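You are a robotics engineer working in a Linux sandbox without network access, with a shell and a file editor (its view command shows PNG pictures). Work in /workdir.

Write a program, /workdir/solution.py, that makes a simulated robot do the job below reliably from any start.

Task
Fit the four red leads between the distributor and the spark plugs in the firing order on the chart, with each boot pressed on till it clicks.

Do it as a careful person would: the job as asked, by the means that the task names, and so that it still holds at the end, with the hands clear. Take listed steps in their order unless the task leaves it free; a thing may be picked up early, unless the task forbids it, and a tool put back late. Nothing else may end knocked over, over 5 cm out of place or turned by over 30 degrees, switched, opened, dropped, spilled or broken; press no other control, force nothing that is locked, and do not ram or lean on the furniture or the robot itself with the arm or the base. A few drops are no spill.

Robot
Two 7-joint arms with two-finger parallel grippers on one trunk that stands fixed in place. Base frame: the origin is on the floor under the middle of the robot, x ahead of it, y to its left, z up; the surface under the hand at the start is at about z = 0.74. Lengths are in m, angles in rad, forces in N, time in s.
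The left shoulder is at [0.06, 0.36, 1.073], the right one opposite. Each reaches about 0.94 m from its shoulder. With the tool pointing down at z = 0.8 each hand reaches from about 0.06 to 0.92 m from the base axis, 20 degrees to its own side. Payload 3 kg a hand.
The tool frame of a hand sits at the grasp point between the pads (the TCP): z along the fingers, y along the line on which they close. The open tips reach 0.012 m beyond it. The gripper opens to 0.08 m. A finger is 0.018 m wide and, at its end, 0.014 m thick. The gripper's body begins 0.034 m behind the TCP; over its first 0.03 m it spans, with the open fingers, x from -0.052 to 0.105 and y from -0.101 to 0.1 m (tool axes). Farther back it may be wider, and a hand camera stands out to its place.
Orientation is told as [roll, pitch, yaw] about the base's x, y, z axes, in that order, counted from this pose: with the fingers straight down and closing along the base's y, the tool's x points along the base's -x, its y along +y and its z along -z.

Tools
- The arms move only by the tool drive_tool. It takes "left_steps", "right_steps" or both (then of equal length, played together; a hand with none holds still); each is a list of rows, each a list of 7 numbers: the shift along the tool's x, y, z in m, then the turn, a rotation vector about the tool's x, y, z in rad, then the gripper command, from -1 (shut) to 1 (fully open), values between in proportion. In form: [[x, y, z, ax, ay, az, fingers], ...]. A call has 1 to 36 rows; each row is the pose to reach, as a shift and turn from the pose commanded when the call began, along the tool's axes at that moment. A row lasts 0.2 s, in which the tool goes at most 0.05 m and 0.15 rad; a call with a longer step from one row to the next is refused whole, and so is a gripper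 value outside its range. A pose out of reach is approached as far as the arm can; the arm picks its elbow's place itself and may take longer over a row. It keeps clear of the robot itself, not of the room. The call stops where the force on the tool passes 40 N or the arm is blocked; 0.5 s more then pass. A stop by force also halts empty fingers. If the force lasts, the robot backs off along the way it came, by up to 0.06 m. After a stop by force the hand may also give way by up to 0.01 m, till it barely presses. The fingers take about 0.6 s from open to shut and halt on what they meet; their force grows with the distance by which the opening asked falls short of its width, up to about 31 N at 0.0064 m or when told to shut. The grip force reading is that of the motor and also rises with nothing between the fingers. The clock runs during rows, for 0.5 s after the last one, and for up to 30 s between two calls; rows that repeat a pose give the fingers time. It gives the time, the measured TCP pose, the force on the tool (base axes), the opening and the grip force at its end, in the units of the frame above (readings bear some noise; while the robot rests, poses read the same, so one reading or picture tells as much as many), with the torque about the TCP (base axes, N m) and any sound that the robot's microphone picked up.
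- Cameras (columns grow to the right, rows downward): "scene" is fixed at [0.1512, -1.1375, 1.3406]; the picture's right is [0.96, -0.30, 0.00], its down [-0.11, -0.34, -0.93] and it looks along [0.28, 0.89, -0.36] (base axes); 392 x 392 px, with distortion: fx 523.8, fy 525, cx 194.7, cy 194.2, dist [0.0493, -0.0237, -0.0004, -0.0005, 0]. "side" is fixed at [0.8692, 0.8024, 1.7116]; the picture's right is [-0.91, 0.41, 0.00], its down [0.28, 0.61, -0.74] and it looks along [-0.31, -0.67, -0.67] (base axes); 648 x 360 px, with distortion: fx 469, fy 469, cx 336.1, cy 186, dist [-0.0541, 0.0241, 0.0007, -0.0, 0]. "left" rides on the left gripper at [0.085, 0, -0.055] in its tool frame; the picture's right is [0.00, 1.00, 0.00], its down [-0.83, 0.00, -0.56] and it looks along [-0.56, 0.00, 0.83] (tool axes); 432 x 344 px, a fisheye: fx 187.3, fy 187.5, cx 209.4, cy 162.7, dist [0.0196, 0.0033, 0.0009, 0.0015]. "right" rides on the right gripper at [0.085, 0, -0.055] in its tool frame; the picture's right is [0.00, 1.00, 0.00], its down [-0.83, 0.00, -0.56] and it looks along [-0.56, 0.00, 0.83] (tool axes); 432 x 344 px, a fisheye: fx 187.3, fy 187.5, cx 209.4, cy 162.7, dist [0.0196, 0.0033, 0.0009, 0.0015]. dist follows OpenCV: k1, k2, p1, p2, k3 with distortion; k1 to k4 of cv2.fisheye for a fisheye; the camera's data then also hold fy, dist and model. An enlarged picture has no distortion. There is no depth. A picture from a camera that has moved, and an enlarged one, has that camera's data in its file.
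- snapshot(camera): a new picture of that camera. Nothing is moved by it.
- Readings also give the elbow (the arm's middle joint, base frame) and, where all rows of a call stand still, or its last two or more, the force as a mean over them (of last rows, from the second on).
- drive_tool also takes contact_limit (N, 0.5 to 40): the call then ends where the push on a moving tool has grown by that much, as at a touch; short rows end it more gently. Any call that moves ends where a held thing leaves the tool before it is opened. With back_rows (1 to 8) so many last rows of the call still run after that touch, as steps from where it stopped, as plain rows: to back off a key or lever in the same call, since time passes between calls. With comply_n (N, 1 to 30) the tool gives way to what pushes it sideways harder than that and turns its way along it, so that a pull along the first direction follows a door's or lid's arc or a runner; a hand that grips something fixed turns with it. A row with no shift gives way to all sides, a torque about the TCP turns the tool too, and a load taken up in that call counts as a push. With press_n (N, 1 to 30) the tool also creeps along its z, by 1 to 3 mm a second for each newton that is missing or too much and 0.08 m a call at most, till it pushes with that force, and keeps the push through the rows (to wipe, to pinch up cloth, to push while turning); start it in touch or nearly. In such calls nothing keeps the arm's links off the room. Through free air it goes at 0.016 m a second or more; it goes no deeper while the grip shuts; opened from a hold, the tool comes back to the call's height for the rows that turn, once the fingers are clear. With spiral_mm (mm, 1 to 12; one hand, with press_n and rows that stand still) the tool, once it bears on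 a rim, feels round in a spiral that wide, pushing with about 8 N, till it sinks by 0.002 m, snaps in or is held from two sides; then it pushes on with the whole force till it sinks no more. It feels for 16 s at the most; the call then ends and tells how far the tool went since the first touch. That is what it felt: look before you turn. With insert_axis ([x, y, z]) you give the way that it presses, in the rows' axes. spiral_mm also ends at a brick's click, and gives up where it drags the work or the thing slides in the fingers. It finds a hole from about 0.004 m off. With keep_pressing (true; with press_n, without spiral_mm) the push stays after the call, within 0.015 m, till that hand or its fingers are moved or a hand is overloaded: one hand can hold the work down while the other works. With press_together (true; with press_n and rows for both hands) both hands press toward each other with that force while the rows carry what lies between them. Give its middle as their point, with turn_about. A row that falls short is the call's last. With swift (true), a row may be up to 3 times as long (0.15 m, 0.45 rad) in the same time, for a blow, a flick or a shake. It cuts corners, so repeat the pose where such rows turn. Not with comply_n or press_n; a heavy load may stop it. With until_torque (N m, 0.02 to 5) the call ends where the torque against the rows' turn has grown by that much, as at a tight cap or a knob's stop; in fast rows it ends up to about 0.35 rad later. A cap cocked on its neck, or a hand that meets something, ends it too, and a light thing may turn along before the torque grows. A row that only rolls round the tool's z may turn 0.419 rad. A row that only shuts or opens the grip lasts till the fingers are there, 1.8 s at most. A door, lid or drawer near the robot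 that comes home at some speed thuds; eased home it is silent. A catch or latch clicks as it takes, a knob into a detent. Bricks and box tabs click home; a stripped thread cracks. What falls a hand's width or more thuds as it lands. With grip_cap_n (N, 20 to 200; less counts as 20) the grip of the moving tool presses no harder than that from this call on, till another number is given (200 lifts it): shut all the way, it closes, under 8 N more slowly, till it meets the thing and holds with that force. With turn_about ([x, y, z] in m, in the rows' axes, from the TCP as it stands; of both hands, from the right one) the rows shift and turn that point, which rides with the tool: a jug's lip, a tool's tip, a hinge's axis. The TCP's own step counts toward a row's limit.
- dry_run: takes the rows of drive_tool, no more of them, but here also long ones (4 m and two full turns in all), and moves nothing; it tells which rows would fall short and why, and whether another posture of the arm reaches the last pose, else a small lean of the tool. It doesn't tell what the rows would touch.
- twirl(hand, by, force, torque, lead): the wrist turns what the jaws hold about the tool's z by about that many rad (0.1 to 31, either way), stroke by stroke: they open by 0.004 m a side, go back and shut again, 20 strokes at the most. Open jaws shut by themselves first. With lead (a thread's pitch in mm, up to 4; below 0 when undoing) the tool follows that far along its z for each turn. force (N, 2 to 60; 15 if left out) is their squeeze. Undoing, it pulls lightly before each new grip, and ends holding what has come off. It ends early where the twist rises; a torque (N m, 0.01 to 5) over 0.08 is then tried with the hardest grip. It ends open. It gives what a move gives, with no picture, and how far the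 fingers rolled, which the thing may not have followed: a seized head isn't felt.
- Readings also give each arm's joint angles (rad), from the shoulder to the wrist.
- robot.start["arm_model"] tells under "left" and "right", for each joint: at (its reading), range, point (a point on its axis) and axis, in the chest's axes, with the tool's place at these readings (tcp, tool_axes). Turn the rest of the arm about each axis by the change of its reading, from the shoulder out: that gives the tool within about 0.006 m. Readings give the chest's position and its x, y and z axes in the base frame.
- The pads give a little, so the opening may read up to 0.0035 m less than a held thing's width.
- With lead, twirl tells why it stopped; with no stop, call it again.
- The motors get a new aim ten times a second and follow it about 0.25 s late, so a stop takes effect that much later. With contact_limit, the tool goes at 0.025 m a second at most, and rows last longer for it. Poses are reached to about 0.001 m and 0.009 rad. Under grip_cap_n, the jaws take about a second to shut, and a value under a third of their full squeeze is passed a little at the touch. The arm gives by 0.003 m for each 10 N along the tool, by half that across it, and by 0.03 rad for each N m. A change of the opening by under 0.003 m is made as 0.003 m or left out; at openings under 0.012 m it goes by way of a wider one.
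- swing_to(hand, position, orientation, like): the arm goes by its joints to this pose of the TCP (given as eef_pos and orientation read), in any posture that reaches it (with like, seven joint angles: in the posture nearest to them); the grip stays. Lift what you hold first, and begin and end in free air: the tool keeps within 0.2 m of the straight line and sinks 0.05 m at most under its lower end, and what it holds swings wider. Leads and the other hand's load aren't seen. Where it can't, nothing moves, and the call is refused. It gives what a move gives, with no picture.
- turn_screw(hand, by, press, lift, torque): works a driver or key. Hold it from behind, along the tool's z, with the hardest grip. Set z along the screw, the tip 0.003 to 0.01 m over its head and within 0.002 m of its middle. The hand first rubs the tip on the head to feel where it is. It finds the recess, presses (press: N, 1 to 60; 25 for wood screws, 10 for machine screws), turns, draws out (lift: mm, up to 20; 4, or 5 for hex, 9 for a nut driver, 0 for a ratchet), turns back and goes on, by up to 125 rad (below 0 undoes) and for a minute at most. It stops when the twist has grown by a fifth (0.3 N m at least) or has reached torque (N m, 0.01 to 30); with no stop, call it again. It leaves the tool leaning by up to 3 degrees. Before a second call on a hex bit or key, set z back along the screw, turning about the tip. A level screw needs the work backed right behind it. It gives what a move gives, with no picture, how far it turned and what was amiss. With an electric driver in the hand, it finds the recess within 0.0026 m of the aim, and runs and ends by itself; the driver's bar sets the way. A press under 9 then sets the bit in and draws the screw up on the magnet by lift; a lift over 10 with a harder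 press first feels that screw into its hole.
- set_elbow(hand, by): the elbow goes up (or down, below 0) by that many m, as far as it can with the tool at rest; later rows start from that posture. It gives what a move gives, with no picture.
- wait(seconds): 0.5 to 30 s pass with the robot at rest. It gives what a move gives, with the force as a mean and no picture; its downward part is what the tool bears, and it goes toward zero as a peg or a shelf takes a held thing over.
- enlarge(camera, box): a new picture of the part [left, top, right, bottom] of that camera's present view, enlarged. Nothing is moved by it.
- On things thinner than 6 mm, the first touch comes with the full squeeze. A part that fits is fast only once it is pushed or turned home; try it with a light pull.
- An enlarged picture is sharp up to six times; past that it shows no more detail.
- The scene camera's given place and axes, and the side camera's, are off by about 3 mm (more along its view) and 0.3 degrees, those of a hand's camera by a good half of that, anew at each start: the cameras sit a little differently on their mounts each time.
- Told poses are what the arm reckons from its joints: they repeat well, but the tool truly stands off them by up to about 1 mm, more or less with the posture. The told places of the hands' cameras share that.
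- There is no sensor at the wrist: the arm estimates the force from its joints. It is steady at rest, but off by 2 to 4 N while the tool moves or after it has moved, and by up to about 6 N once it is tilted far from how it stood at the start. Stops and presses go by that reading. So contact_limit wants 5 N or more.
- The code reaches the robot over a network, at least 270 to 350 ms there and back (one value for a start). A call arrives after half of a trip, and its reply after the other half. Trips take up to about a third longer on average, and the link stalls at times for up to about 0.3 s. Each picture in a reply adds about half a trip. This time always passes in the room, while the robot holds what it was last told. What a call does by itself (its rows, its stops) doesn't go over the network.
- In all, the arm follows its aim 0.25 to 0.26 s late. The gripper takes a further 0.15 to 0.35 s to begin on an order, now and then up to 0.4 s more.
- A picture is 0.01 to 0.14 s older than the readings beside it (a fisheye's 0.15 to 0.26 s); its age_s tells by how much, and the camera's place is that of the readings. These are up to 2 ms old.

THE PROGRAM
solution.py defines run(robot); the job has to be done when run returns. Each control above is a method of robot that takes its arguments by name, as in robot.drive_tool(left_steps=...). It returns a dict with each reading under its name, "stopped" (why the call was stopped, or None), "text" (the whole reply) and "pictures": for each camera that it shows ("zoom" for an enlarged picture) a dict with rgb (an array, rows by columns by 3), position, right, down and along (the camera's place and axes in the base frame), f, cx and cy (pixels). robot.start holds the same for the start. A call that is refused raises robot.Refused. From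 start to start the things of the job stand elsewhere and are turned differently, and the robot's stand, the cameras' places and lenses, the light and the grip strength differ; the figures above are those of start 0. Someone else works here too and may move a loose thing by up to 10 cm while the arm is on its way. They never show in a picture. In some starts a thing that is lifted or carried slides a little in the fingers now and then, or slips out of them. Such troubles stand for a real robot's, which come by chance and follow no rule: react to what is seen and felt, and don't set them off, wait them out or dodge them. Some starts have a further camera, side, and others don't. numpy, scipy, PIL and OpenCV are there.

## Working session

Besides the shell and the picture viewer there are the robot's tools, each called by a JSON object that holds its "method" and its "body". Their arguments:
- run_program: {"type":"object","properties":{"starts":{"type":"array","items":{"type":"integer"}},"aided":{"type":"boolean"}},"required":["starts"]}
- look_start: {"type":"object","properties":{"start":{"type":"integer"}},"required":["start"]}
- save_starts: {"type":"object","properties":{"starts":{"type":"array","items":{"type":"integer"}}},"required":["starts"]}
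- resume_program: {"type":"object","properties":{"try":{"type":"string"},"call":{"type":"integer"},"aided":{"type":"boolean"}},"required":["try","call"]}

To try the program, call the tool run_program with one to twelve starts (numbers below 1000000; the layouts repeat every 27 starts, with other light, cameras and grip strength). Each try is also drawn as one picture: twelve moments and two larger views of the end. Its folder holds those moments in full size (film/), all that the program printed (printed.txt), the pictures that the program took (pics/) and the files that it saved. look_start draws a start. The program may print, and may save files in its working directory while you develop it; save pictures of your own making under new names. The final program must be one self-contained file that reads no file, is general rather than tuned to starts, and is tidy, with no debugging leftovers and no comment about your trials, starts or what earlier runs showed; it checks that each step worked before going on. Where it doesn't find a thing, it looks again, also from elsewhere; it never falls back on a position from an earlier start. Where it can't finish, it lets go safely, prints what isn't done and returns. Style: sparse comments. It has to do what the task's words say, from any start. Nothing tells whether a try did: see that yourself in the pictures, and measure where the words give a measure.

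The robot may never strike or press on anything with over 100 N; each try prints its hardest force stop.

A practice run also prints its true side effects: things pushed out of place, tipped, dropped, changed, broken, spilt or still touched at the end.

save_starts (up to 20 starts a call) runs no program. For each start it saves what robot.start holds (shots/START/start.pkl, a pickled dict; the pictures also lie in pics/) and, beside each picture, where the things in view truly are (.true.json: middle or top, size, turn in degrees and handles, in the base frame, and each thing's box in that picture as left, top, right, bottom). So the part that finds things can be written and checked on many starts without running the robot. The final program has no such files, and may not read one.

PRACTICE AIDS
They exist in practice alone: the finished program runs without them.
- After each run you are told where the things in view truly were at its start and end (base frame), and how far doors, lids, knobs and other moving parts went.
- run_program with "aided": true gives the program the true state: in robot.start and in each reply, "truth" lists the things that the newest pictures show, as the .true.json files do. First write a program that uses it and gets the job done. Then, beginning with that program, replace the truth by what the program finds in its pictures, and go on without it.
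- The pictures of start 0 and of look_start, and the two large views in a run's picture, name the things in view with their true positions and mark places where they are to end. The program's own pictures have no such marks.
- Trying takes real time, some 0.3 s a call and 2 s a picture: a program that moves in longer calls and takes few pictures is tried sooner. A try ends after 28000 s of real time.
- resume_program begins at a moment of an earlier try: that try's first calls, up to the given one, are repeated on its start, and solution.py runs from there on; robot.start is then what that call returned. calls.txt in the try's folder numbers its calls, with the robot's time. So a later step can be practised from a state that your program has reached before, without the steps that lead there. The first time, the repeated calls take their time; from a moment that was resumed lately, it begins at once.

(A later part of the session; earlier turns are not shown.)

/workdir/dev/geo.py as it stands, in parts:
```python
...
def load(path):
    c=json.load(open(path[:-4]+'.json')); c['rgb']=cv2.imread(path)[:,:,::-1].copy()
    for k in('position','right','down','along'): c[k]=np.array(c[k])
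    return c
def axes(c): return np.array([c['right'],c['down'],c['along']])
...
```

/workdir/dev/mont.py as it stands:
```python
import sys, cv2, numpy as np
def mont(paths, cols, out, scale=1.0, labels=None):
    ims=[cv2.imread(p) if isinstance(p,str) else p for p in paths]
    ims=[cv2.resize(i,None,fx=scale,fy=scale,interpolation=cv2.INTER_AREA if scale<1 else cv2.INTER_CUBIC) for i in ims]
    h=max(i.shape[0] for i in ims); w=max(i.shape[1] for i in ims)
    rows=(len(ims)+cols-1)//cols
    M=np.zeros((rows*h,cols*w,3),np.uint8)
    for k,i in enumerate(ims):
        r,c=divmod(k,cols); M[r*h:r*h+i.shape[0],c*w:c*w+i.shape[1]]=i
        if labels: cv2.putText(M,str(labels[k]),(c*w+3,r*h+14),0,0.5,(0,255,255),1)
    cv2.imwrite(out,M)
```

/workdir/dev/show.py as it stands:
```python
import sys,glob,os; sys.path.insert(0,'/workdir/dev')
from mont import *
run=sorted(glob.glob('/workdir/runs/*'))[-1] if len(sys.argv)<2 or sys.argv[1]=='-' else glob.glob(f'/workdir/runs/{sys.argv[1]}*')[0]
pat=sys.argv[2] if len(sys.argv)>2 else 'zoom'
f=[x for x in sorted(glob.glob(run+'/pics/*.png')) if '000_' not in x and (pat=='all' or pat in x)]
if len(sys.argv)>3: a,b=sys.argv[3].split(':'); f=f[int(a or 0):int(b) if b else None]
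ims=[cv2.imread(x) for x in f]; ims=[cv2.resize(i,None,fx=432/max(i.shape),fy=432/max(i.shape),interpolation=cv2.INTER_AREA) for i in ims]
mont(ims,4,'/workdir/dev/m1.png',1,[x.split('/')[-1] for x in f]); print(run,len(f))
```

View /workdir/dev/m1.png

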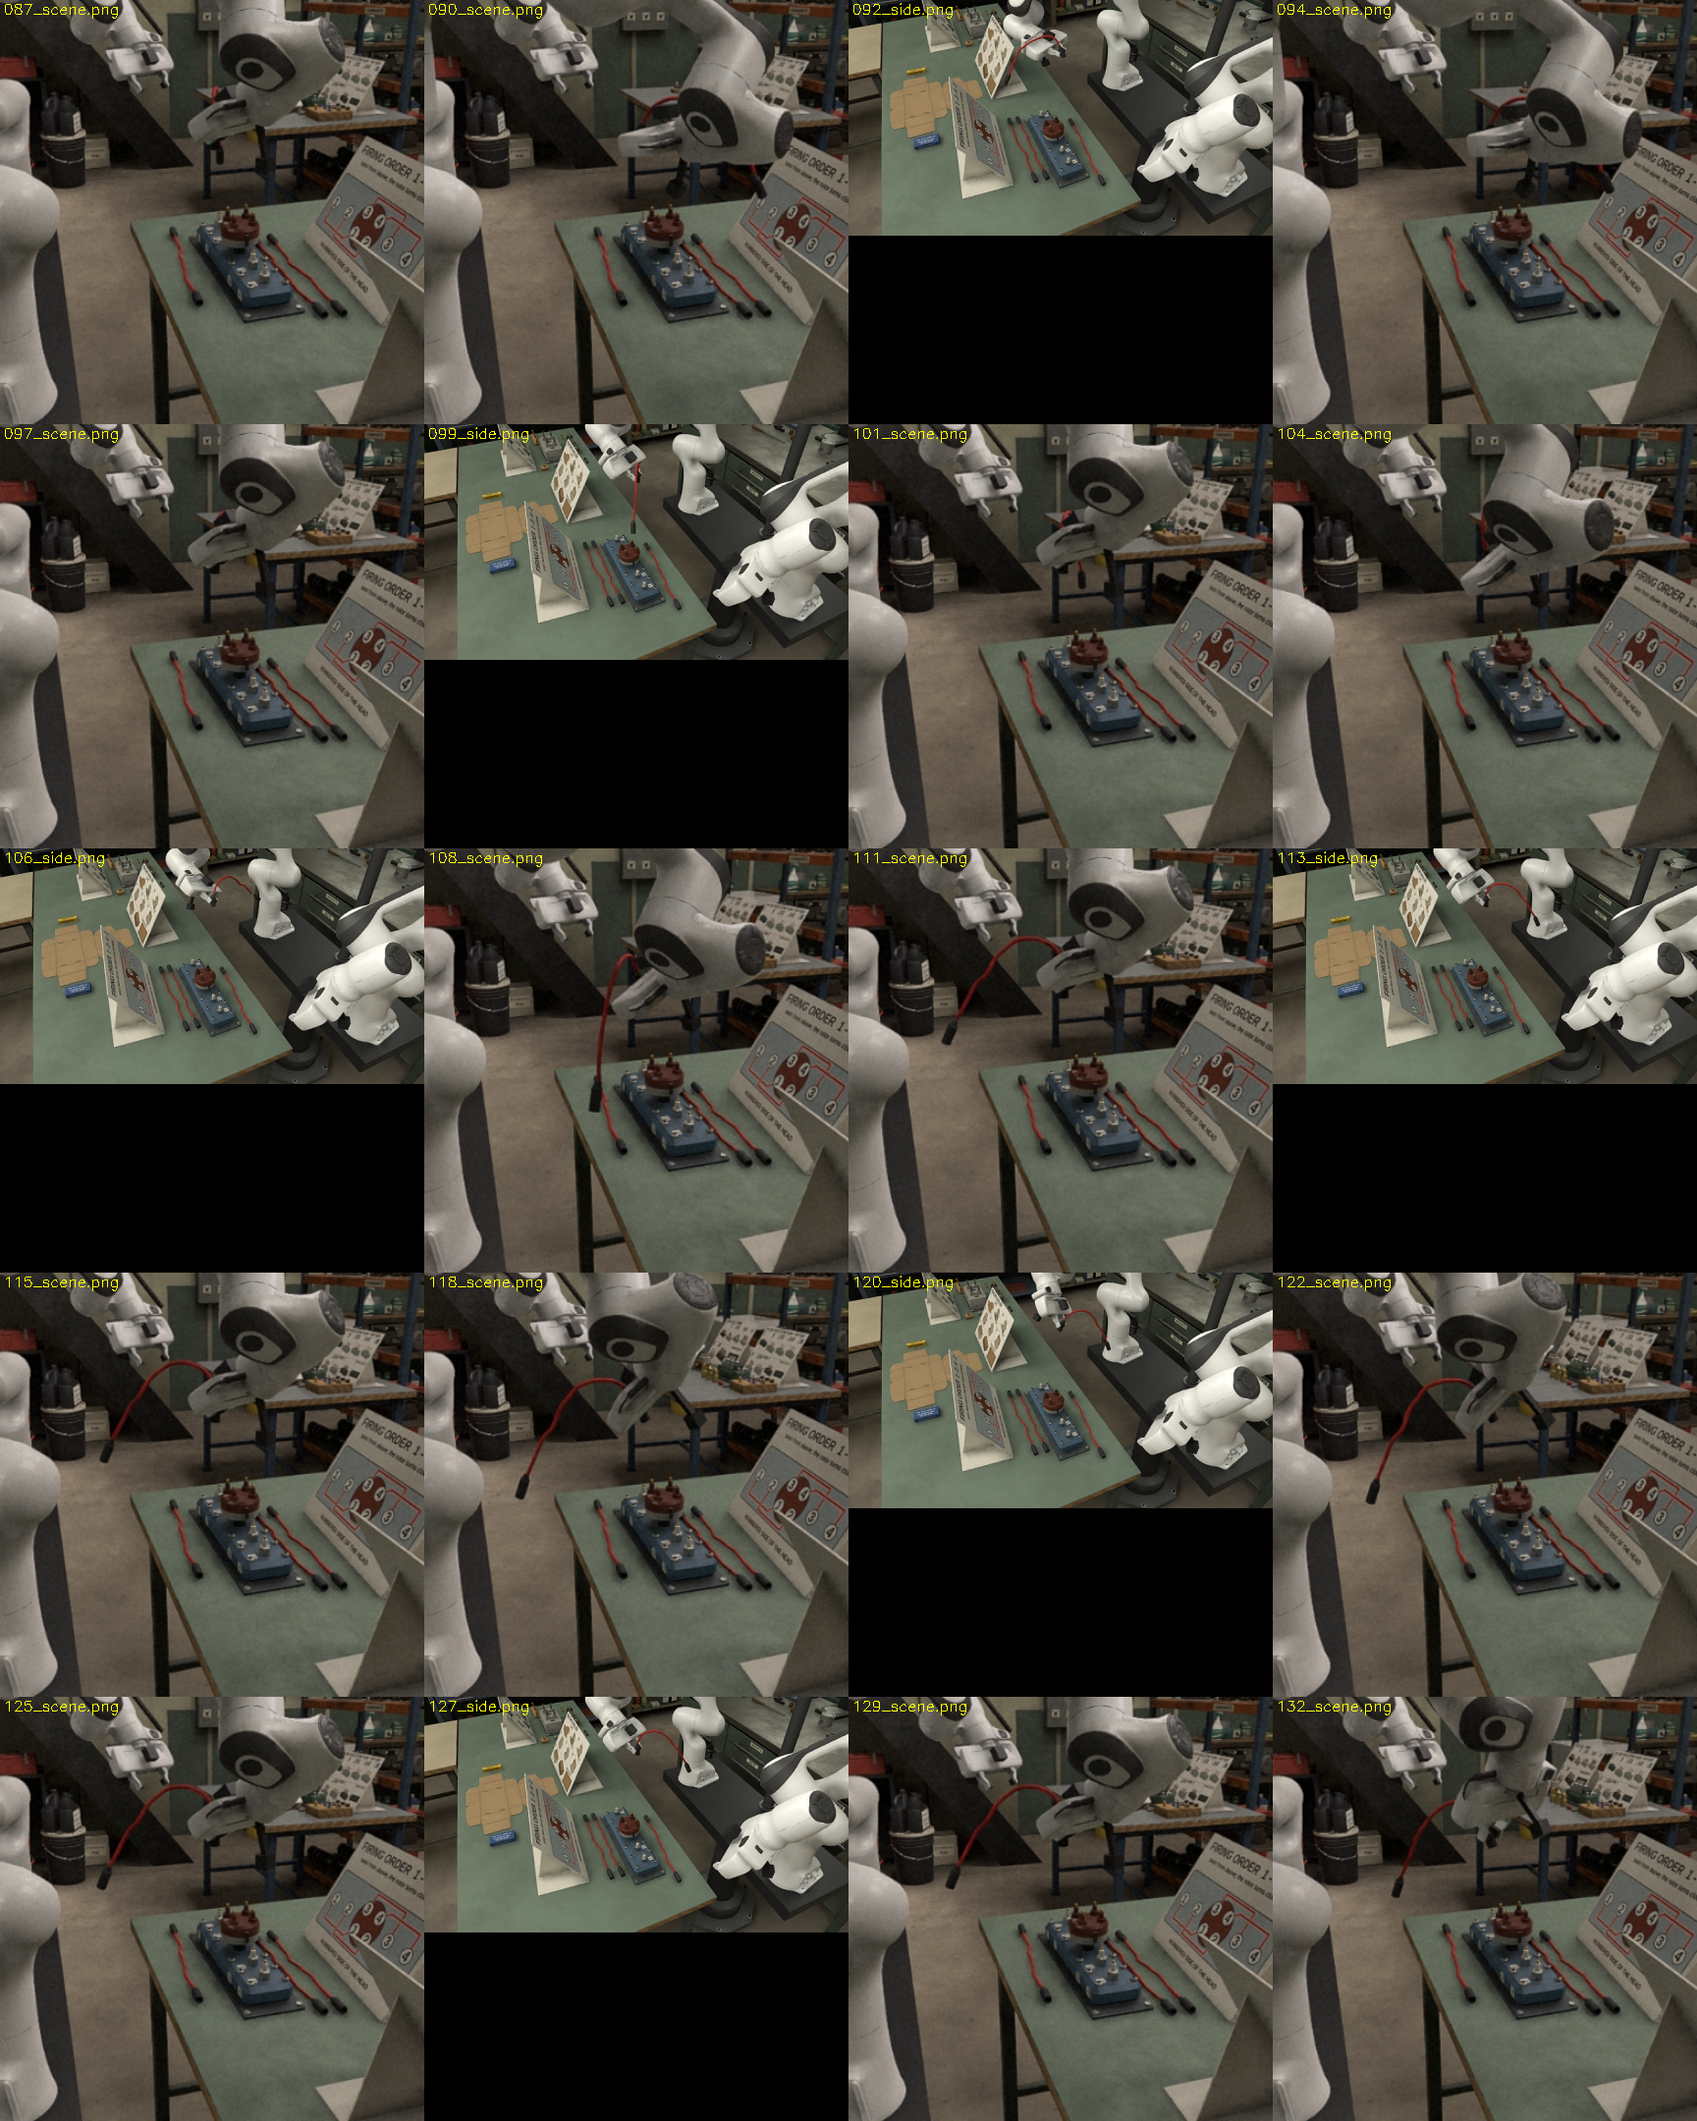

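```bash
cd /workdir; ls runs/007_start0/pics/*zoom.png runs/008_start0/pics/*zoom.png | tr '\n' ' '; python3 dev/show.py 007 zoom 0:12; python3 - <<'E'
import json,glob,pickle,numpy as np
for k in range(27):
    s=pickle.load(open(f'/workdir/shots/{k}/start.pkl','rb'))
    t=[]
    for f in glob.glob(f'/workdir/shots/{k}/pics/*.true.json'):
        j=json.load(open(f)); t+= j if isinstance(j,list) else j.get('things',[])
    print(k,s['chest position'],s['left_eef_pos'],s['right_eef_pos'],list(s['pictures']),sorted({b['centre'][2] for b in t if b['name']=='lead boot'}))
E
```

```text
runs/007_start0/pics/013_zoom.png runs/007_start0/pics/021_zoom.png runs/007_start0/pics/023_zoom.png runs/007_start0/pics/028_zoom.png runs/007_start0/pics/034_zoom.png runs/007_start0/pics/036_zoom.png runs/007_start0/pics/038_zoom.png runs/007_start0/pics/077_zoom.png runs/007_start0/pics/082_zoom.png runs/007_start0/pics/084_zoom.png runs/007_start0/pics/086_zoom.png runs/008_start0/pics/035_zoom.png runs/008_start0/pics/077_zoom.png runs/008_start0/pics/082_zoom.png runs/008_start0/pics/084_zoom.png /workdir/runs/007_start0 11
0 [-0.0001, 0.0001, 1.073] [0.553, 0.1515, 1.0763] [0.6143, -0.2674, 1.0548] ['scene', 'right', 'left', 'side'] [0.749]
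1 [0.0, -0.0001, 1.073] [0.5454, 0.1227, 1.0887] [0.5782, -0.2682, 1.1188] ['scene', 'right', 'left', 'side'] [0.749, 0.75, 0.751]
2 [0.0, 0.0001, 1.073] [0.5384, 0.2864, 1.089] [0.6125, -0.2629, 1.1062] ['scene', 'right', 'left', 'side'] [0.749, 0.75]
3 [0.0001, 0.0001, 1.0733] [0.6031, 0.2949, 1.1007] [0.6339, -0.2359, 1.0849] ['scene', 'right', 'left', 'side'] [0.749]
4 [0.0, 0.0001, 1.073] [0.6094, 0.1533, 1.063] [0.5318, -0.3353, 1.096] ['scene', 'right', 'left', 'side'] [0.749]
5 [-0.0001, 0.0001, 1.0732] [0.5256, 0.1582, 1.1224] [0.5206, -0.3467, 1.0665] ['scene', 'right', 'left', 'side'] [0.749]
6 [-0.0002, -0.0002, 1.0731] [0.5823, 0.2829, 1.1308] [0.5388, -0.2552, 1.1227] ['scene', 'right', 'left', 'side'] [0.749]
7 [-0.0001, 0.0, 1.073] [0.5226, 0.1583, 1.0745] [0.6339, -0.2698, 1.0835] ['scene', 'right', 'left', 'side'] [0.708, 0.74, 0.749, 0.752]
8 [0.0, 0.0002, 1.0728] [0.5414, 0.1556, 1.0687] [0.5713, -0.2953, 1.0529] ['scene', 'right', 'left', 'side'] [0.749]
9 [0.0001, -0.0001, 1.073] [0.5516, 0.1819, 1.1298] [0.5895, -0.2794, 1.1372] ['scene', 'right', 'left', 'side'] [0.749]
10 [-0.0001, 0.0, 1.073] [0.5698, 0.1521, 1.0665] [0.5143, -0.3498, 1.1395] ['scene', 'right', 'left', 'side'] [0.749]
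11 [-0.0, 0.0001, 1.0729] [0.6032, 0.2168, 1.1097] [0.4808, -0.2685, 1.1376] ['scene', 'right', 'left', 'side'] [0.749]
12 [0.0001, -0.0002, 1.0728] [0.5111, 0.17, 1.0611] [0.4943, -0.2635, 1.0446] ['scene', 'right', 'left', 'side'] [0.749, 0.75]
13 [0.0002, -0.0001, 1.073] [0.6619, 0.1932, 1.0731] [0.5356, -0.2912, 1.0484] ['scene', 'right', 'left', 'side'] [0.749]
14 [-0.0001, -0.0001, 1.0731] [0.5029, 0.1846, 1.0756] [0.4738, -0.2861, 1.0755] ['scene', 'right', 'left', 'side'] [0.749, 0.755]
15 [0.0, -0.0001, 1.0729] [0.5666, 0.1376, 1.0879] [0.6309, -0.2718, 1.0516] ['scene', 'right', 'left', 'side'] [0.749]
16 [-0.0, 0.0, 1.0731] [0.6741, 0.1482, 1.0973] [0.6298, -0.2811, 1.1106] ['scene', 'right', 'left', 'side'] [0.749]
17 [-0.0001, -0.0001, 1.073] [0.4982, 0.1755, 1.1255] [0.5692, -0.2399, 1.0919] ['scene', 'right', 'left', 'side'] [0.749]
18 [0.0, -0.0001, 1.073] [0.4843, 0.1898, 1.0812] [0.6013, -0.2681, 1.1317] ['scene', 'right', 'left', 'side'] [0.749]
19 [0.0001, 0.0001, 1.073] [0.6125, 0.1468, 1.0781] [0.4735, -0.2703, 1.0535] ['scene', 'right', 'left', 'side'] [0.749, 0.754, 0.79]
20 [-0.0001, -0.0002, 1.073] [0.6227, 0.2194, 1.0881] [0.4743, -0.2183, 1.0702] ['scene', 'right', 'left', 'side'] [0.749]
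21 [-0.0002, 0.0, 1.0729] [0.5233, 0.1529, 1.0844] [0.5543, -0.3438, 1.1001] ['scene', 'right', 'left', 'side'] [0.749, 0.75]
22 [-0.0, -0.0, 1.0731] [0.6222, 0.1556, 1.1281] [0.5944, -0.2477, 1.1472] ['scene', 'right', 'left', 'side'] [0.749]
23 [-0.0001, -0.0, 1.0732] [0.6368, 0.2478, 1.0761] [0.5892, -0.3572, 1.0699] ['scene', 'right', 'left', 'side'] [0.749, 0.75]
24 [0.0001, -0.0, 1.0729] [0.5603, 0.3002, 1.0844] [0.5285, -0.1661, 1.1466] ['scene', 'right', 'left', 'side'] [0.749]
25 [0.0001, 0.0001, 1.0729] [0.589, 0.2198, 1.1269] [0.5377, -0.2639, 1.0433] ['scene', 'right', 'left', 'side'] [0.749]
26 [0.0001, 0.0, 1.0732] [0.635, 0.1359, 1.1097] [0.4833, -0.2702, 1.1202] ['scene', 'right', 'left', 'side'] [0.749]
```

View /workdir/dev/m1.png

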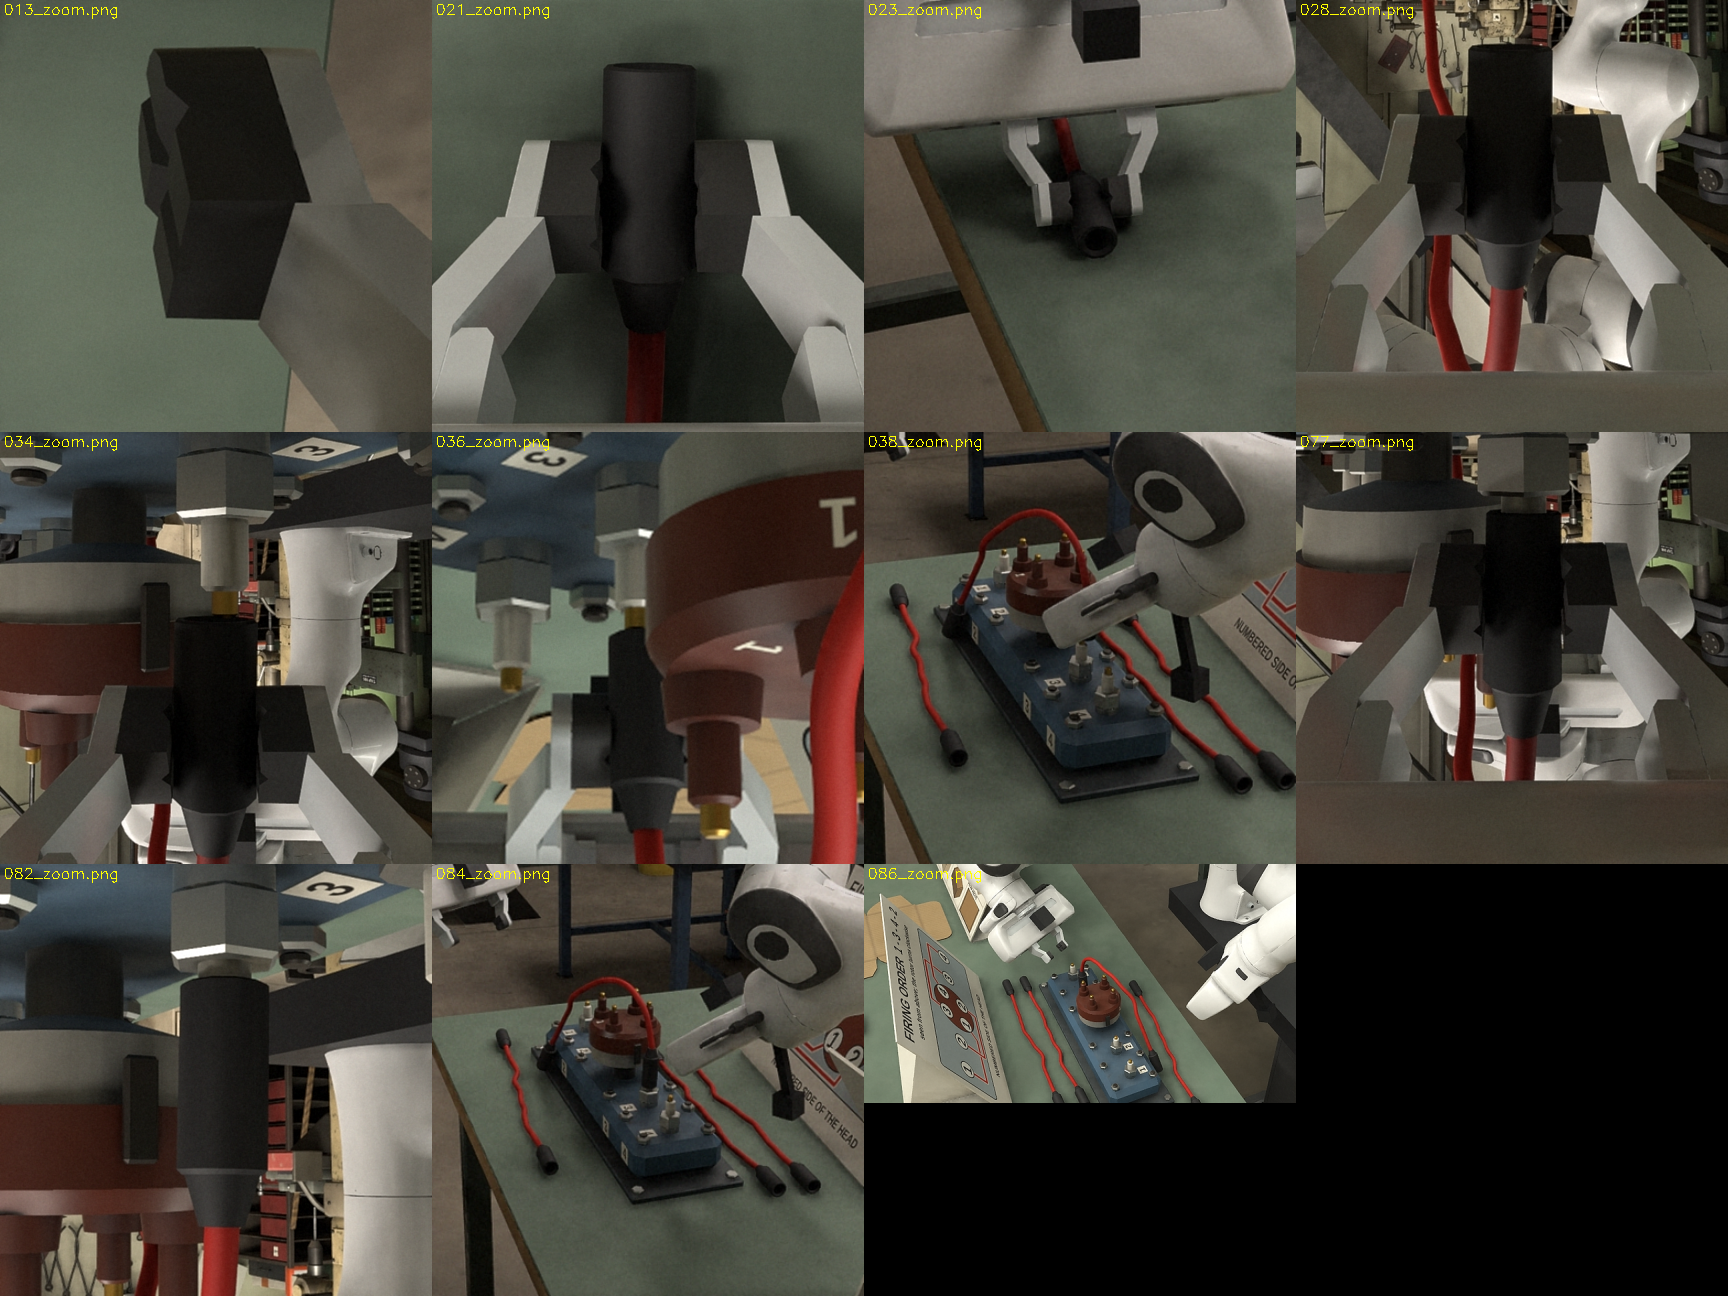

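```bash
cd /workdir; python3 - <<'E'
import sys; sys.path.insert(0,'dev')
from mont import *
import json,glob,pickle
ims=[]
for k in range(27):
    s=pickle.load(open(f'/workdir/shots/{k}/start.pkl','rb'))
    ims.append(s['pictures']['scene']['rgb'][:,:,::-1].copy())
    t={}
    for f in glob.glob(f'/workdir/shots/{k}/pics/*.true.json'):
        j=json.load(open(f))
        for b in (j if isinstance(j,list) else j.get('things',[])):
            if 'lead' not in b['name']: t[b['name']]=b
    print(k,np.round(s['pictures']['scene']['position'],2),[(n[:8],b.get('centre'),b.get('yaw')) for n,b in t.items()])
print(t)
mont(ims,7,'dev/m1.png',0.66,list(range(27)))
E
```

```text
0 [ 0.15 -1.14  1.34] [('firing o', [0.846, -0.145, 0.873], -95.0)]
1 [-0.   -0.72  1.24] [('firing o', [0.845, -0.083, 0.873], -91.0)]
2 [0.12 0.8  1.28] [('firing o', [0.703, -0.014, 0.873], -96.0), ('brown ma', [0.722, -0.442, 0.741], None)]
3 [0.05 0.85 1.16] [('firing o', [0.716, 0.023, 0.873], -97.0), ('brown ma', [0.722, -0.442, 0.741], None), ('bearing ', [0.9, -0.25, 0.75], 176.0), ('brown ma', [0.821, -0.431, 0.741], None)]
4 [0.28 0.73 1.3 ] [('firing o', [0.823, -0.014, 0.873], -97.0)]
5 [ 0.05 -0.84  1.17] [('leaflet', [0.622, -0.69, 0.873], 90.0)]
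6 [0.24 0.77 1.18] []
7 [-0.    0.78  1.18] [('firing o', [0.851, -0.019, 0.873], -94.0)]
8 [ 0.1  -0.83  1.14] [('firing o', [0.807, 0.003, 0.873], -93.0), ('brown ma', [0.822, -0.492, 0.741], None)]
9 [-0.03 -0.73  1.09] []
10 [0.18 0.7  1.16] [('firing o', [0.83, 0.047, 0.873], -77.0)]
11 [0.03 0.74 1.16] []
12 [-0.06 -1.2   1.21] []
13 [0.18 0.73 1.24] [('firing o', [0.866, 0.042, 0.873], -91.0)]
14 [-0.14 -1.01  1.45] []
15 [0.06 0.62 1.28] [('firing o', [0.844, -0.082, 0.873], -90.0)]
16 [0.06 0.68 1.16] [('firing o', [0.856, -0.019, 0.873], -95.0)]
17 [0.08 0.78 1.24] [('firing o', [0.731, 0.019, 0.873], -88.0), ('brown ma', [0.722, -0.442, 0.741], None)]
18 [-0.26 -1.05  1.14] []
19 [-0.01 -0.77  1.13] [('firing o', [0.867, -0.09, 0.873], -94.0)]
20 [0.08 0.72 1.17] [('firing o', [0.882, 0.011, 0.873], -105.0)]
21 [ 0.13 -0.81  1.18] []
22 [ 0.02 -0.75  1.25] [('firing o', [0.897, -0.019, 0.873], -101.0)]
23 [ 0.07 -0.81  1.19] [('leaflet', [0.622, -0.69, 0.873], 90.0), ('firing o', [0.883, -0.022, 0.873], -85.0)]
24 [-0.04  1.05  1.4 ] []
25 [ 0.16 -0.78  1.19] [('firing o', [0.855, -0.13, 0.873], -98.0)]
26 [-0.09  0.98  1.44] [('firing o', [0.859, 0.08, 0.873], -83.0)]
{'firing order chart': {'name': 'firing order chart', 'centre': [0.859, 0.08, 0.873], 'size': [0.42, 0.193, 0.265], 'yaw': -83.0, 'tilt': 0, 'foot_top_z': [0.74, 1.005], 'box': [96, 131, 294, 265]}}
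```

View /workdir/dev/m1.png

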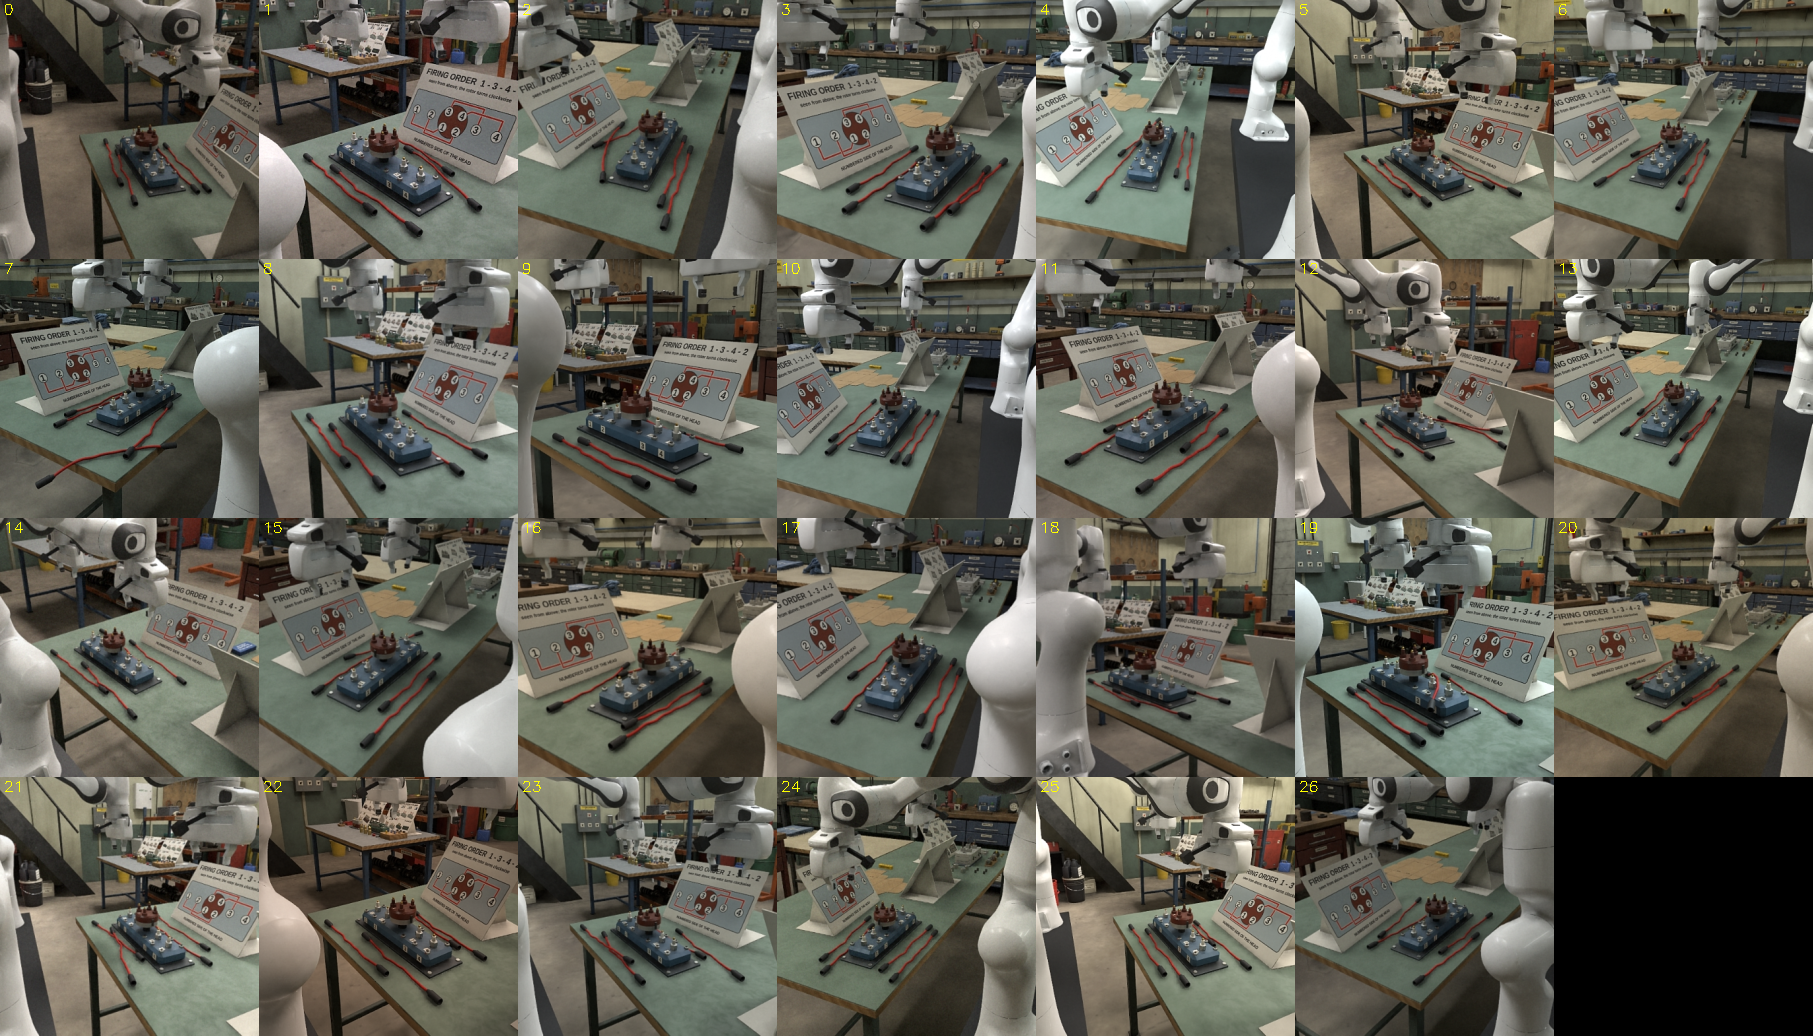

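```bash
cd /workdir; mkdir -p src; cat > src/a_base.py <<'E'
"""Fits four ignition leads between the distributor and the spark plugs.

Each lead is taken from the bench by one boot, the other boot is caught in the
air by the other hand, and the two are then pressed on one after the other.
"""
from collections import namedtuple
from functools import cached_property
from itertools import permutations, product

import cv2
import numpy as np
from scipy.ndimage import map_coordinates, maximum_filter
from scipy.optimize import least_squares, linear_sum_assignment
from scipy.spatial import cKDTree
from scipy.spatial.transform import Rotation

X, Y, Z = np.eye(3)
BENCH = 0.74
CLEAR_Z = 1.10

# Shapes of the parts; heights count from the bench.
HEAD_HALF = np.array([0.049, 0.18])
HEAD_TOP = 0.045
TOWERS = [(-0.022, 0.022), (-0.022, -0.022), (0.022, 0.022), (0.022, -0.022)]
PLUGS = [(0.0, 0.150), (0.0, 0.085), (0.0, -0.085), (0.0, -0.150)]
TIPS = np.array([(*xy, 0.154) for xy in TOWERS] + [(*xy, 0.090) for xy in PLUGS])
BRASS_DROP = 0.003
SEAT_DEPTH = 0.020
BOOT_RADIUS, BOOT_LENGTH = 0.009, 0.048
CABLE_RADIUS, CABLE_LENGTH = 0.0035, 0.30


class Trouble(Exception):
    """A step did not work out."""


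def norm(v):
    return np.linalg.norm(v, axis=-1)


def unit(v):
    v = np.asarray(v, float)
    return v / (norm(v)[..., None] + 1e-12)


def turn(axis, angle):
    return Rotation.from_rotvec(np.asarray(axis, float) * angle).as_matrix()


def heading(yaw):
    return np.array([np.cos(yaw), np.sin(yaw), 0.0])


def across(v, axis):
    return v - axis * np.sum(v * axis, axis=-1, keepdims=True)


def angle_between(a, b):
    return np.arccos(np.clip(np.sum(unit(a) * unit(b), axis=-1), -1, 1))


def ramp(value, low, high):
    return np.clip((value - low) / (high - low), 0, 1)


def grid(*axes):
    return np.stack(np.meshgrid(*axes, indexing="ij"), -1)


def line(a, b, step):
    return np.linspace(a, b, int(np.ceil(norm(np.subtract(b, a)) / step)) + 1)


class Pose(namedtuple("Pose", "p R")):
    def out(self, points):
        return np.asarray(points) @ self.R.T + self.p

    def into(self, points):
        return (np.asarray(points) - self.p) @ self.R

    def shifted(self, by):
        return Pose(self.p + by, self.R)

    def toward(self, other, share):
        spin = Rotation.from_matrix(self.R.T @ other.R).as_rotvec()
        return Pose(self.p + share * (other.p - self.p), self.R @ turn(spin, share))

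    def turn_to(self, other):
        return Rotation.from_matrix(self.R.T @ other.R).magnitude()


def standing(x, y, yaw):
    return Pose(np.array([x, y, BENCH]), turn(Z, yaw))


def grip_frame(axis, forward, slant):
    """Tool axes for a boot whose mouth points along axis, with the camera on the mouth's side."""
    forward = unit(across(forward, axis))
    z = np.sin(slant) * axis + np.cos(slant) * forward
    x = np.cos(slant) * axis - np.sin(slant) * forward
    return np.column_stack([x, np.cross(z, x), z])


def aimed(yaw, dip):
    """Tool axes with the fingers pointing along yaw and dipping by that angle."""
    return grip_frame(-Z, heading(yaw), dip)


class Boot(namedtuple("Boot", "neck axis")):
    """neck: where the cable enters; axis: from there toward the mouth."""

    def at(self, along):
        return self.neck + np.multiply.outer(along, self.axis)

    @property
    def mouth(self):
        return self.at(BOOT_LENGTH)

    @property
    def middle(self):
        return self.at(BOOT_LENGTH / 2)

    def out_of(self, pose):
        return Boot(pose.out(self.neck), pose.R @ self.axis)

    def into(self, pose):
        return Boot(pose.into(self.neck), self.axis @ pose.R)


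class View:
    """A picture with its camera's geometry and colour maps."""

    def __init__(self, picture):
        self.rgb = np.asarray(picture["rgb"], np.float32)
        self.size = np.array(self.rgb.shape[1::-1])
        self.position = np.array(picture["position"], float)
        self.axes = np.array([picture["right"], picture["down"], picture["along"]], float)
        self.focal = np.array([picture["f"], picture.get("fy", picture["f"])], float)
        self.centre = np.array([picture["cx"], picture["cy"]], float)
        self.model, self.dist = picture.get("model"), picture.get("dist")

    def project(self, points):
        x, y, z = np.moveaxis((np.asarray(points) - self.position) @ self.axes.T, -1, 0)
        if self.model == "fisheye":
            r = np.hypot(x, y) + 1e-12
            t = np.arctan2(r, z)
            scale = t * np.polyval([*self.dist[::-1], 1], t * t) / r
        else:
            scale = 1 / np.maximum(z, 1e-6)
            if self.model:
                r2 = np.minimum((x * x + y * y) * scale ** 2, 1)
                scale = scale * (1 + r2 * (self.dist[0] + r2 * self.dist[1]))
        return np.stack([x * scale, y * scale], -1) * self.focal + self.centre

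    def ray(self, pixel):
        """The line of sight through a pixel of an enlarged picture."""
        return unit(np.append((pixel - self.centre) / self.focal, 1) @ self.axes)

    def scale(self, point):
        return self.focal[0] / norm(point - self.position)

    def sample(self, image, points, outside=np.nan):
        pixels = self.project(points)
        flat = pixels.reshape(-1, 2)
        values = map_coordinates(image, flat.T[::-1], order=1, cval=outside)
        if self.model == "fisheye":
            values[norm(flat - self.centre) > 1.1 * self.focal[0]] = outside
        return values.reshape(pixels.shape[:-1])

    @cached_property
    def smooth(self):
        return cv2.GaussianBlur(self.rgb, (0, 0), 0.7).transpose(2, 0, 1)

    @cached_property
    def light(self):
        return np.log(self.smooth.mean(0) + 12)

    @cached_property
    def red(self):
        r, g, b = self.smooth
        return ramp((r - np.maximum(g, b)) / (r + 15), 0.15, 0.55)

    @cached_property
    def blue(self):
        r, g, b = self.smooth
        return ramp((b - (r + g) / 2) / (b + 15), 0.08, 0.22)

    @cached_property
    def brass(self):
        r, g, b = self.smooth
        return ramp((np.minimum(r, 2 * g - 0.4 * r) - b) / (r + 25), 0.25, 0.45)


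def mean_over(views, colour, points, unseen=0.0):
    """A colour map at these points, averaged over the views that show them."""
    values = np.array([view.sample(getattr(view, colour), points) for view in views])
    count = np.isfinite(values).sum(0)
    return np.where(count > 0, np.nansum(values, 0) / np.maximum(count, 1), unseen)


def search_pose(score, centre, spans, rounds):
    """Narrowing grid search over x, y and yaw; score takes many poses at once."""
    centre, spans = np.array(centre, float), np.array(spans, float)
    steps = grid(*[np.linspace(-1, 1, 7)] * 3).reshape(-1, 3)
    for _ in range(rounds):
        poses = centre + steps * spans
        scores = score(poses)
        centre, spans = poses[scores.argmax()], spans * 0.45
    return centre, scores.max()


def place(poses, points):
    x, y, yaw = poses.T[:, :, None]
    px, py, pz = np.asarray(points).T
    c, s = np.cos(yaw), np.sin(yaw)
    return np.stack([x + c * px - s * py, y + s * px + c * py, BENCH + pz + 0 * x], -1)


E
cat > src/b_head.py <<'E'
def find_head(views):
    """Rough x, y and yaw of the blue cylinder head, or None."""
    def outline(grow, z):
        hx, hy = HEAD_HALF + grow
        sides = grid([-hx, hx], np.linspace(-hy, hy, 11), [z]).reshape(-1, 3)
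        ends = grid(np.linspace(-hx, hx, 5), [-hy, hy], [z]).reshape(-1, 3)
        return np.vstack([sides, ends])

    inner, outer = outline(-0.007, HEAD_TOP), outline(0.012, HEAD_TOP)

    def score(poses):
        return (mean_over(views, "blue", place(poses, inner)).mean(1)
                - 0.7 * mean_over(views, "blue", place(poses, outer)).mean(1))

    poses = grid(np.arange(0.25, 0.8, 0.02), np.arange(-0.3, 0.31, 0.025),
                 np.arange(-0.6, 0.61, 0.15)).reshape(-1, 3)
    pose, fit = search_pose(score, poses[score(poses).argmax()], [0.02, 0.03, 0.15], 4)
    return pose if fit > 0.3 else None


E
cat > dev/L.py <<'E'
import sys,glob,json,pickle,time,os
sys.path.insert(0,'/workdir/dev')
exec(''.join(open(f).read() for f in sorted(glob.glob('/workdir/src/*.py'))))
from mont import mont
np.set_printoptions(precision=4,suppress=True,linewidth=200)
def loadv(path):
    c=json.load(open(path[:-4]+'.json')); c['rgb']=cv2.imread(path)[:,:,::-1].copy(); v=View(c); v.path=path; return v
def startof(k): return pickle.load(open(f'/workdir/shots/{k}/start.pkl','rb'))
def truthof(k):
    t={}
    for f in glob.glob(f'/workdir/shots/{k}/pics/*.true.json'):
        j=json.load(open(f))
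        for b in (j if isinstance(j,list) else j.get('things',[])): t[(b['name'],tuple(b['centre']))]=b
    return list(t.values())
def bgr(v): return np.ascontiguousarray(v.rgb[:,:,::-1].astype(np.uint8))
def dots(im,v,P,col=(0,255,255),r=1,s=1):
    for u in v.project(np.reshape(P,(-1,3))):
        if np.isfinite(u).all() and abs(u).max()<5000: cv2.circle(im,(int((u[0]+.5)*s*16-8),int((u[1]+.5)*s*16-8)),r*16,col,-1,cv2.LINE_AA,4)
    return im
E
cat > dev/t1.py <<'E'
from L import *
ims=[]
for k in range(27):
    s=startof(k); vs=[View(s['pictures'][c]) for c in ('scene','left','right')]
    t=time.time(); h=find_head(vs); h1=find_head(vs[:1]); h2=find_head([View(s['pictures']['side'])]); print(k,h,h1,h2,round(time.time()-t,2))
print([b for b in truthof(5) if b['name']=='leaflet'])
E
cd dev && python3 t1.py
```

```text
0 None [ 0.5491 -0.0784 -0.0376] [ 0.5583 -0.0296 -0.0157] 0.28
1 [ 0.5411 -0.0546  0.    ] [ 0.5247 -0.0775 -0.05  ] [ 0.5597 -0.0455  0.    ] 0.25
2 [0.3997 0.015  0.0281] [0.3991 0.0239 0.0265] [0.3973 0.0221 0.0124] 0.25
3 [0.3804 0.0394 0.045 ] [0.3817 0.038  0.0454] [0.393  0.0321 0.0376] 0.24
4 [ 0.4973 -0.0491  0.0225] [ 0.4944 -0.0272  0.0124] [ 0.4877 -0.062   0.    ] 0.24
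5 None None [ 0.5409 -0.0325  0.0169] 0.24
6 None [0.5844 0.0388 0.0546] [ 0.6101 -0.0039  0.0046] 0.23
7 None [ 0.5233 -0.0096  0.0101] [ 0.5397 -0.0686 -0.0124] 0.25
8 [ 0.4944 -0.0556  0.0056] [ 0.4816 -0.0936 -0.0771] [ 0.4906 -0.0741 -0.0376] 0.24
9 [ 0.5457 -0.0564  0.0124] [ 0.5137 -0.0893 -0.0556] [ 0.5454 -0.0325  0.0326] 0.25
10 [ 0.4961 -0.013   0.0271] [ 0.4917 -0.0055  0.0454] [ 0.495  -0.068  -0.0207] 0.23
11 [ 0.5447 -0.0555  0.    ] [ 0.5232 -0.0089 -0.0046] [ 0.55   -0.0661  0.0046] 0.23
12 None None [ 0.5506 -0.045   0.0046] 0.25
13 [ 0.545  -0.0614 -0.001 ] [ 0.541  -0.0224  0.0353] [ 0.5633 -0.0545 -0.0271] 0.24
14 None [ 0.5493 -0.067  -0.0669] [ 0.5612 -0.0575  0.0056] 0.23
15 None [ 0.53   -0.037   0.0478] [ 0.5395 -0.0695 -0.0106] 0.23
16 None None [ 0.5391 -0.0591 -0.0444] 0.22
17 [0.4033 0.0034 0.0179] [0.4003 0.0241 0.0174] [ 0.3923 -0.0129  0.0046] 0.24
18 None [ 0.465  -0.1214  0.1046] [ 0.5447 -0.0611 -0.0101] 0.24
19 [ 0.5463 -0.0476 -0.0179] [ 0.5144 -0.0954 -0.0271] None 0.24
20 None None None 0.25
21 None [ 0.543  -0.083  -0.0629] [ 0.5597 -0.0446 -0.0078] 0.24
22 None None [ 0.5403 -0.0316  0.0101] 0.23
23 [ 0.5453 -0.087  -0.0404] [ 0.5373 -0.085  -0.0876] [ 0.5641 -0.0555  0.0046] 0.24
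24 None [0.5857 0.0445 0.0776] [ 0.5931 -0.0204 -0.0101] 0.23
25 [ 0.542  -0.0474  0.0046] [ 0.5431 -0.0925 -0.0196] [ 0.5456 -0.0334 -0.0023] 0.2
26 [ 0.5433 -0.013   0.0179] [ 0.5477 -0.0125  0.0725] [ 0.57   -0.0654 -0.0169] 0.23
[{'name': 'leaflet', 'centre': [0.622, -0.69, 0.873], 'size': [0.42, 0.193, 0.265], 'yaw': 90.0, 'tilt': 0, 'foot_top_z': [0.74, 1.005], 'box': [-11, 104, 43, 164]}]
```

```bash
cd /workdir/dev; cat > t2.py <<'E'
from L import *
ims=[]
P=grid(np.arange(0.75,0.35,-0.002),np.arange(0.25,-0.35,-0.002),[0.785])[:,:,0]
for k in (0,5,12,16,20,22):
    s=startof(k); vs=[View(s['pictures'][c]) for c in ('scene','left','right')]
    for v in vs:
        ims.append(np.nan_to_num(np.dstack([v.sample(v.rgb[:,:,i],P) for i in (2,1,0)])).astype(np.uint8))
    for v in vs:
        ims.append(np.dstack([np.nan_to_num(v.sample(v.blue,P),nan=0.3)*255]*3).astype(np.uint8))
mont(ims,6,'m1.png',1)
E
python3 t2.py
```

```text
(no output)
```

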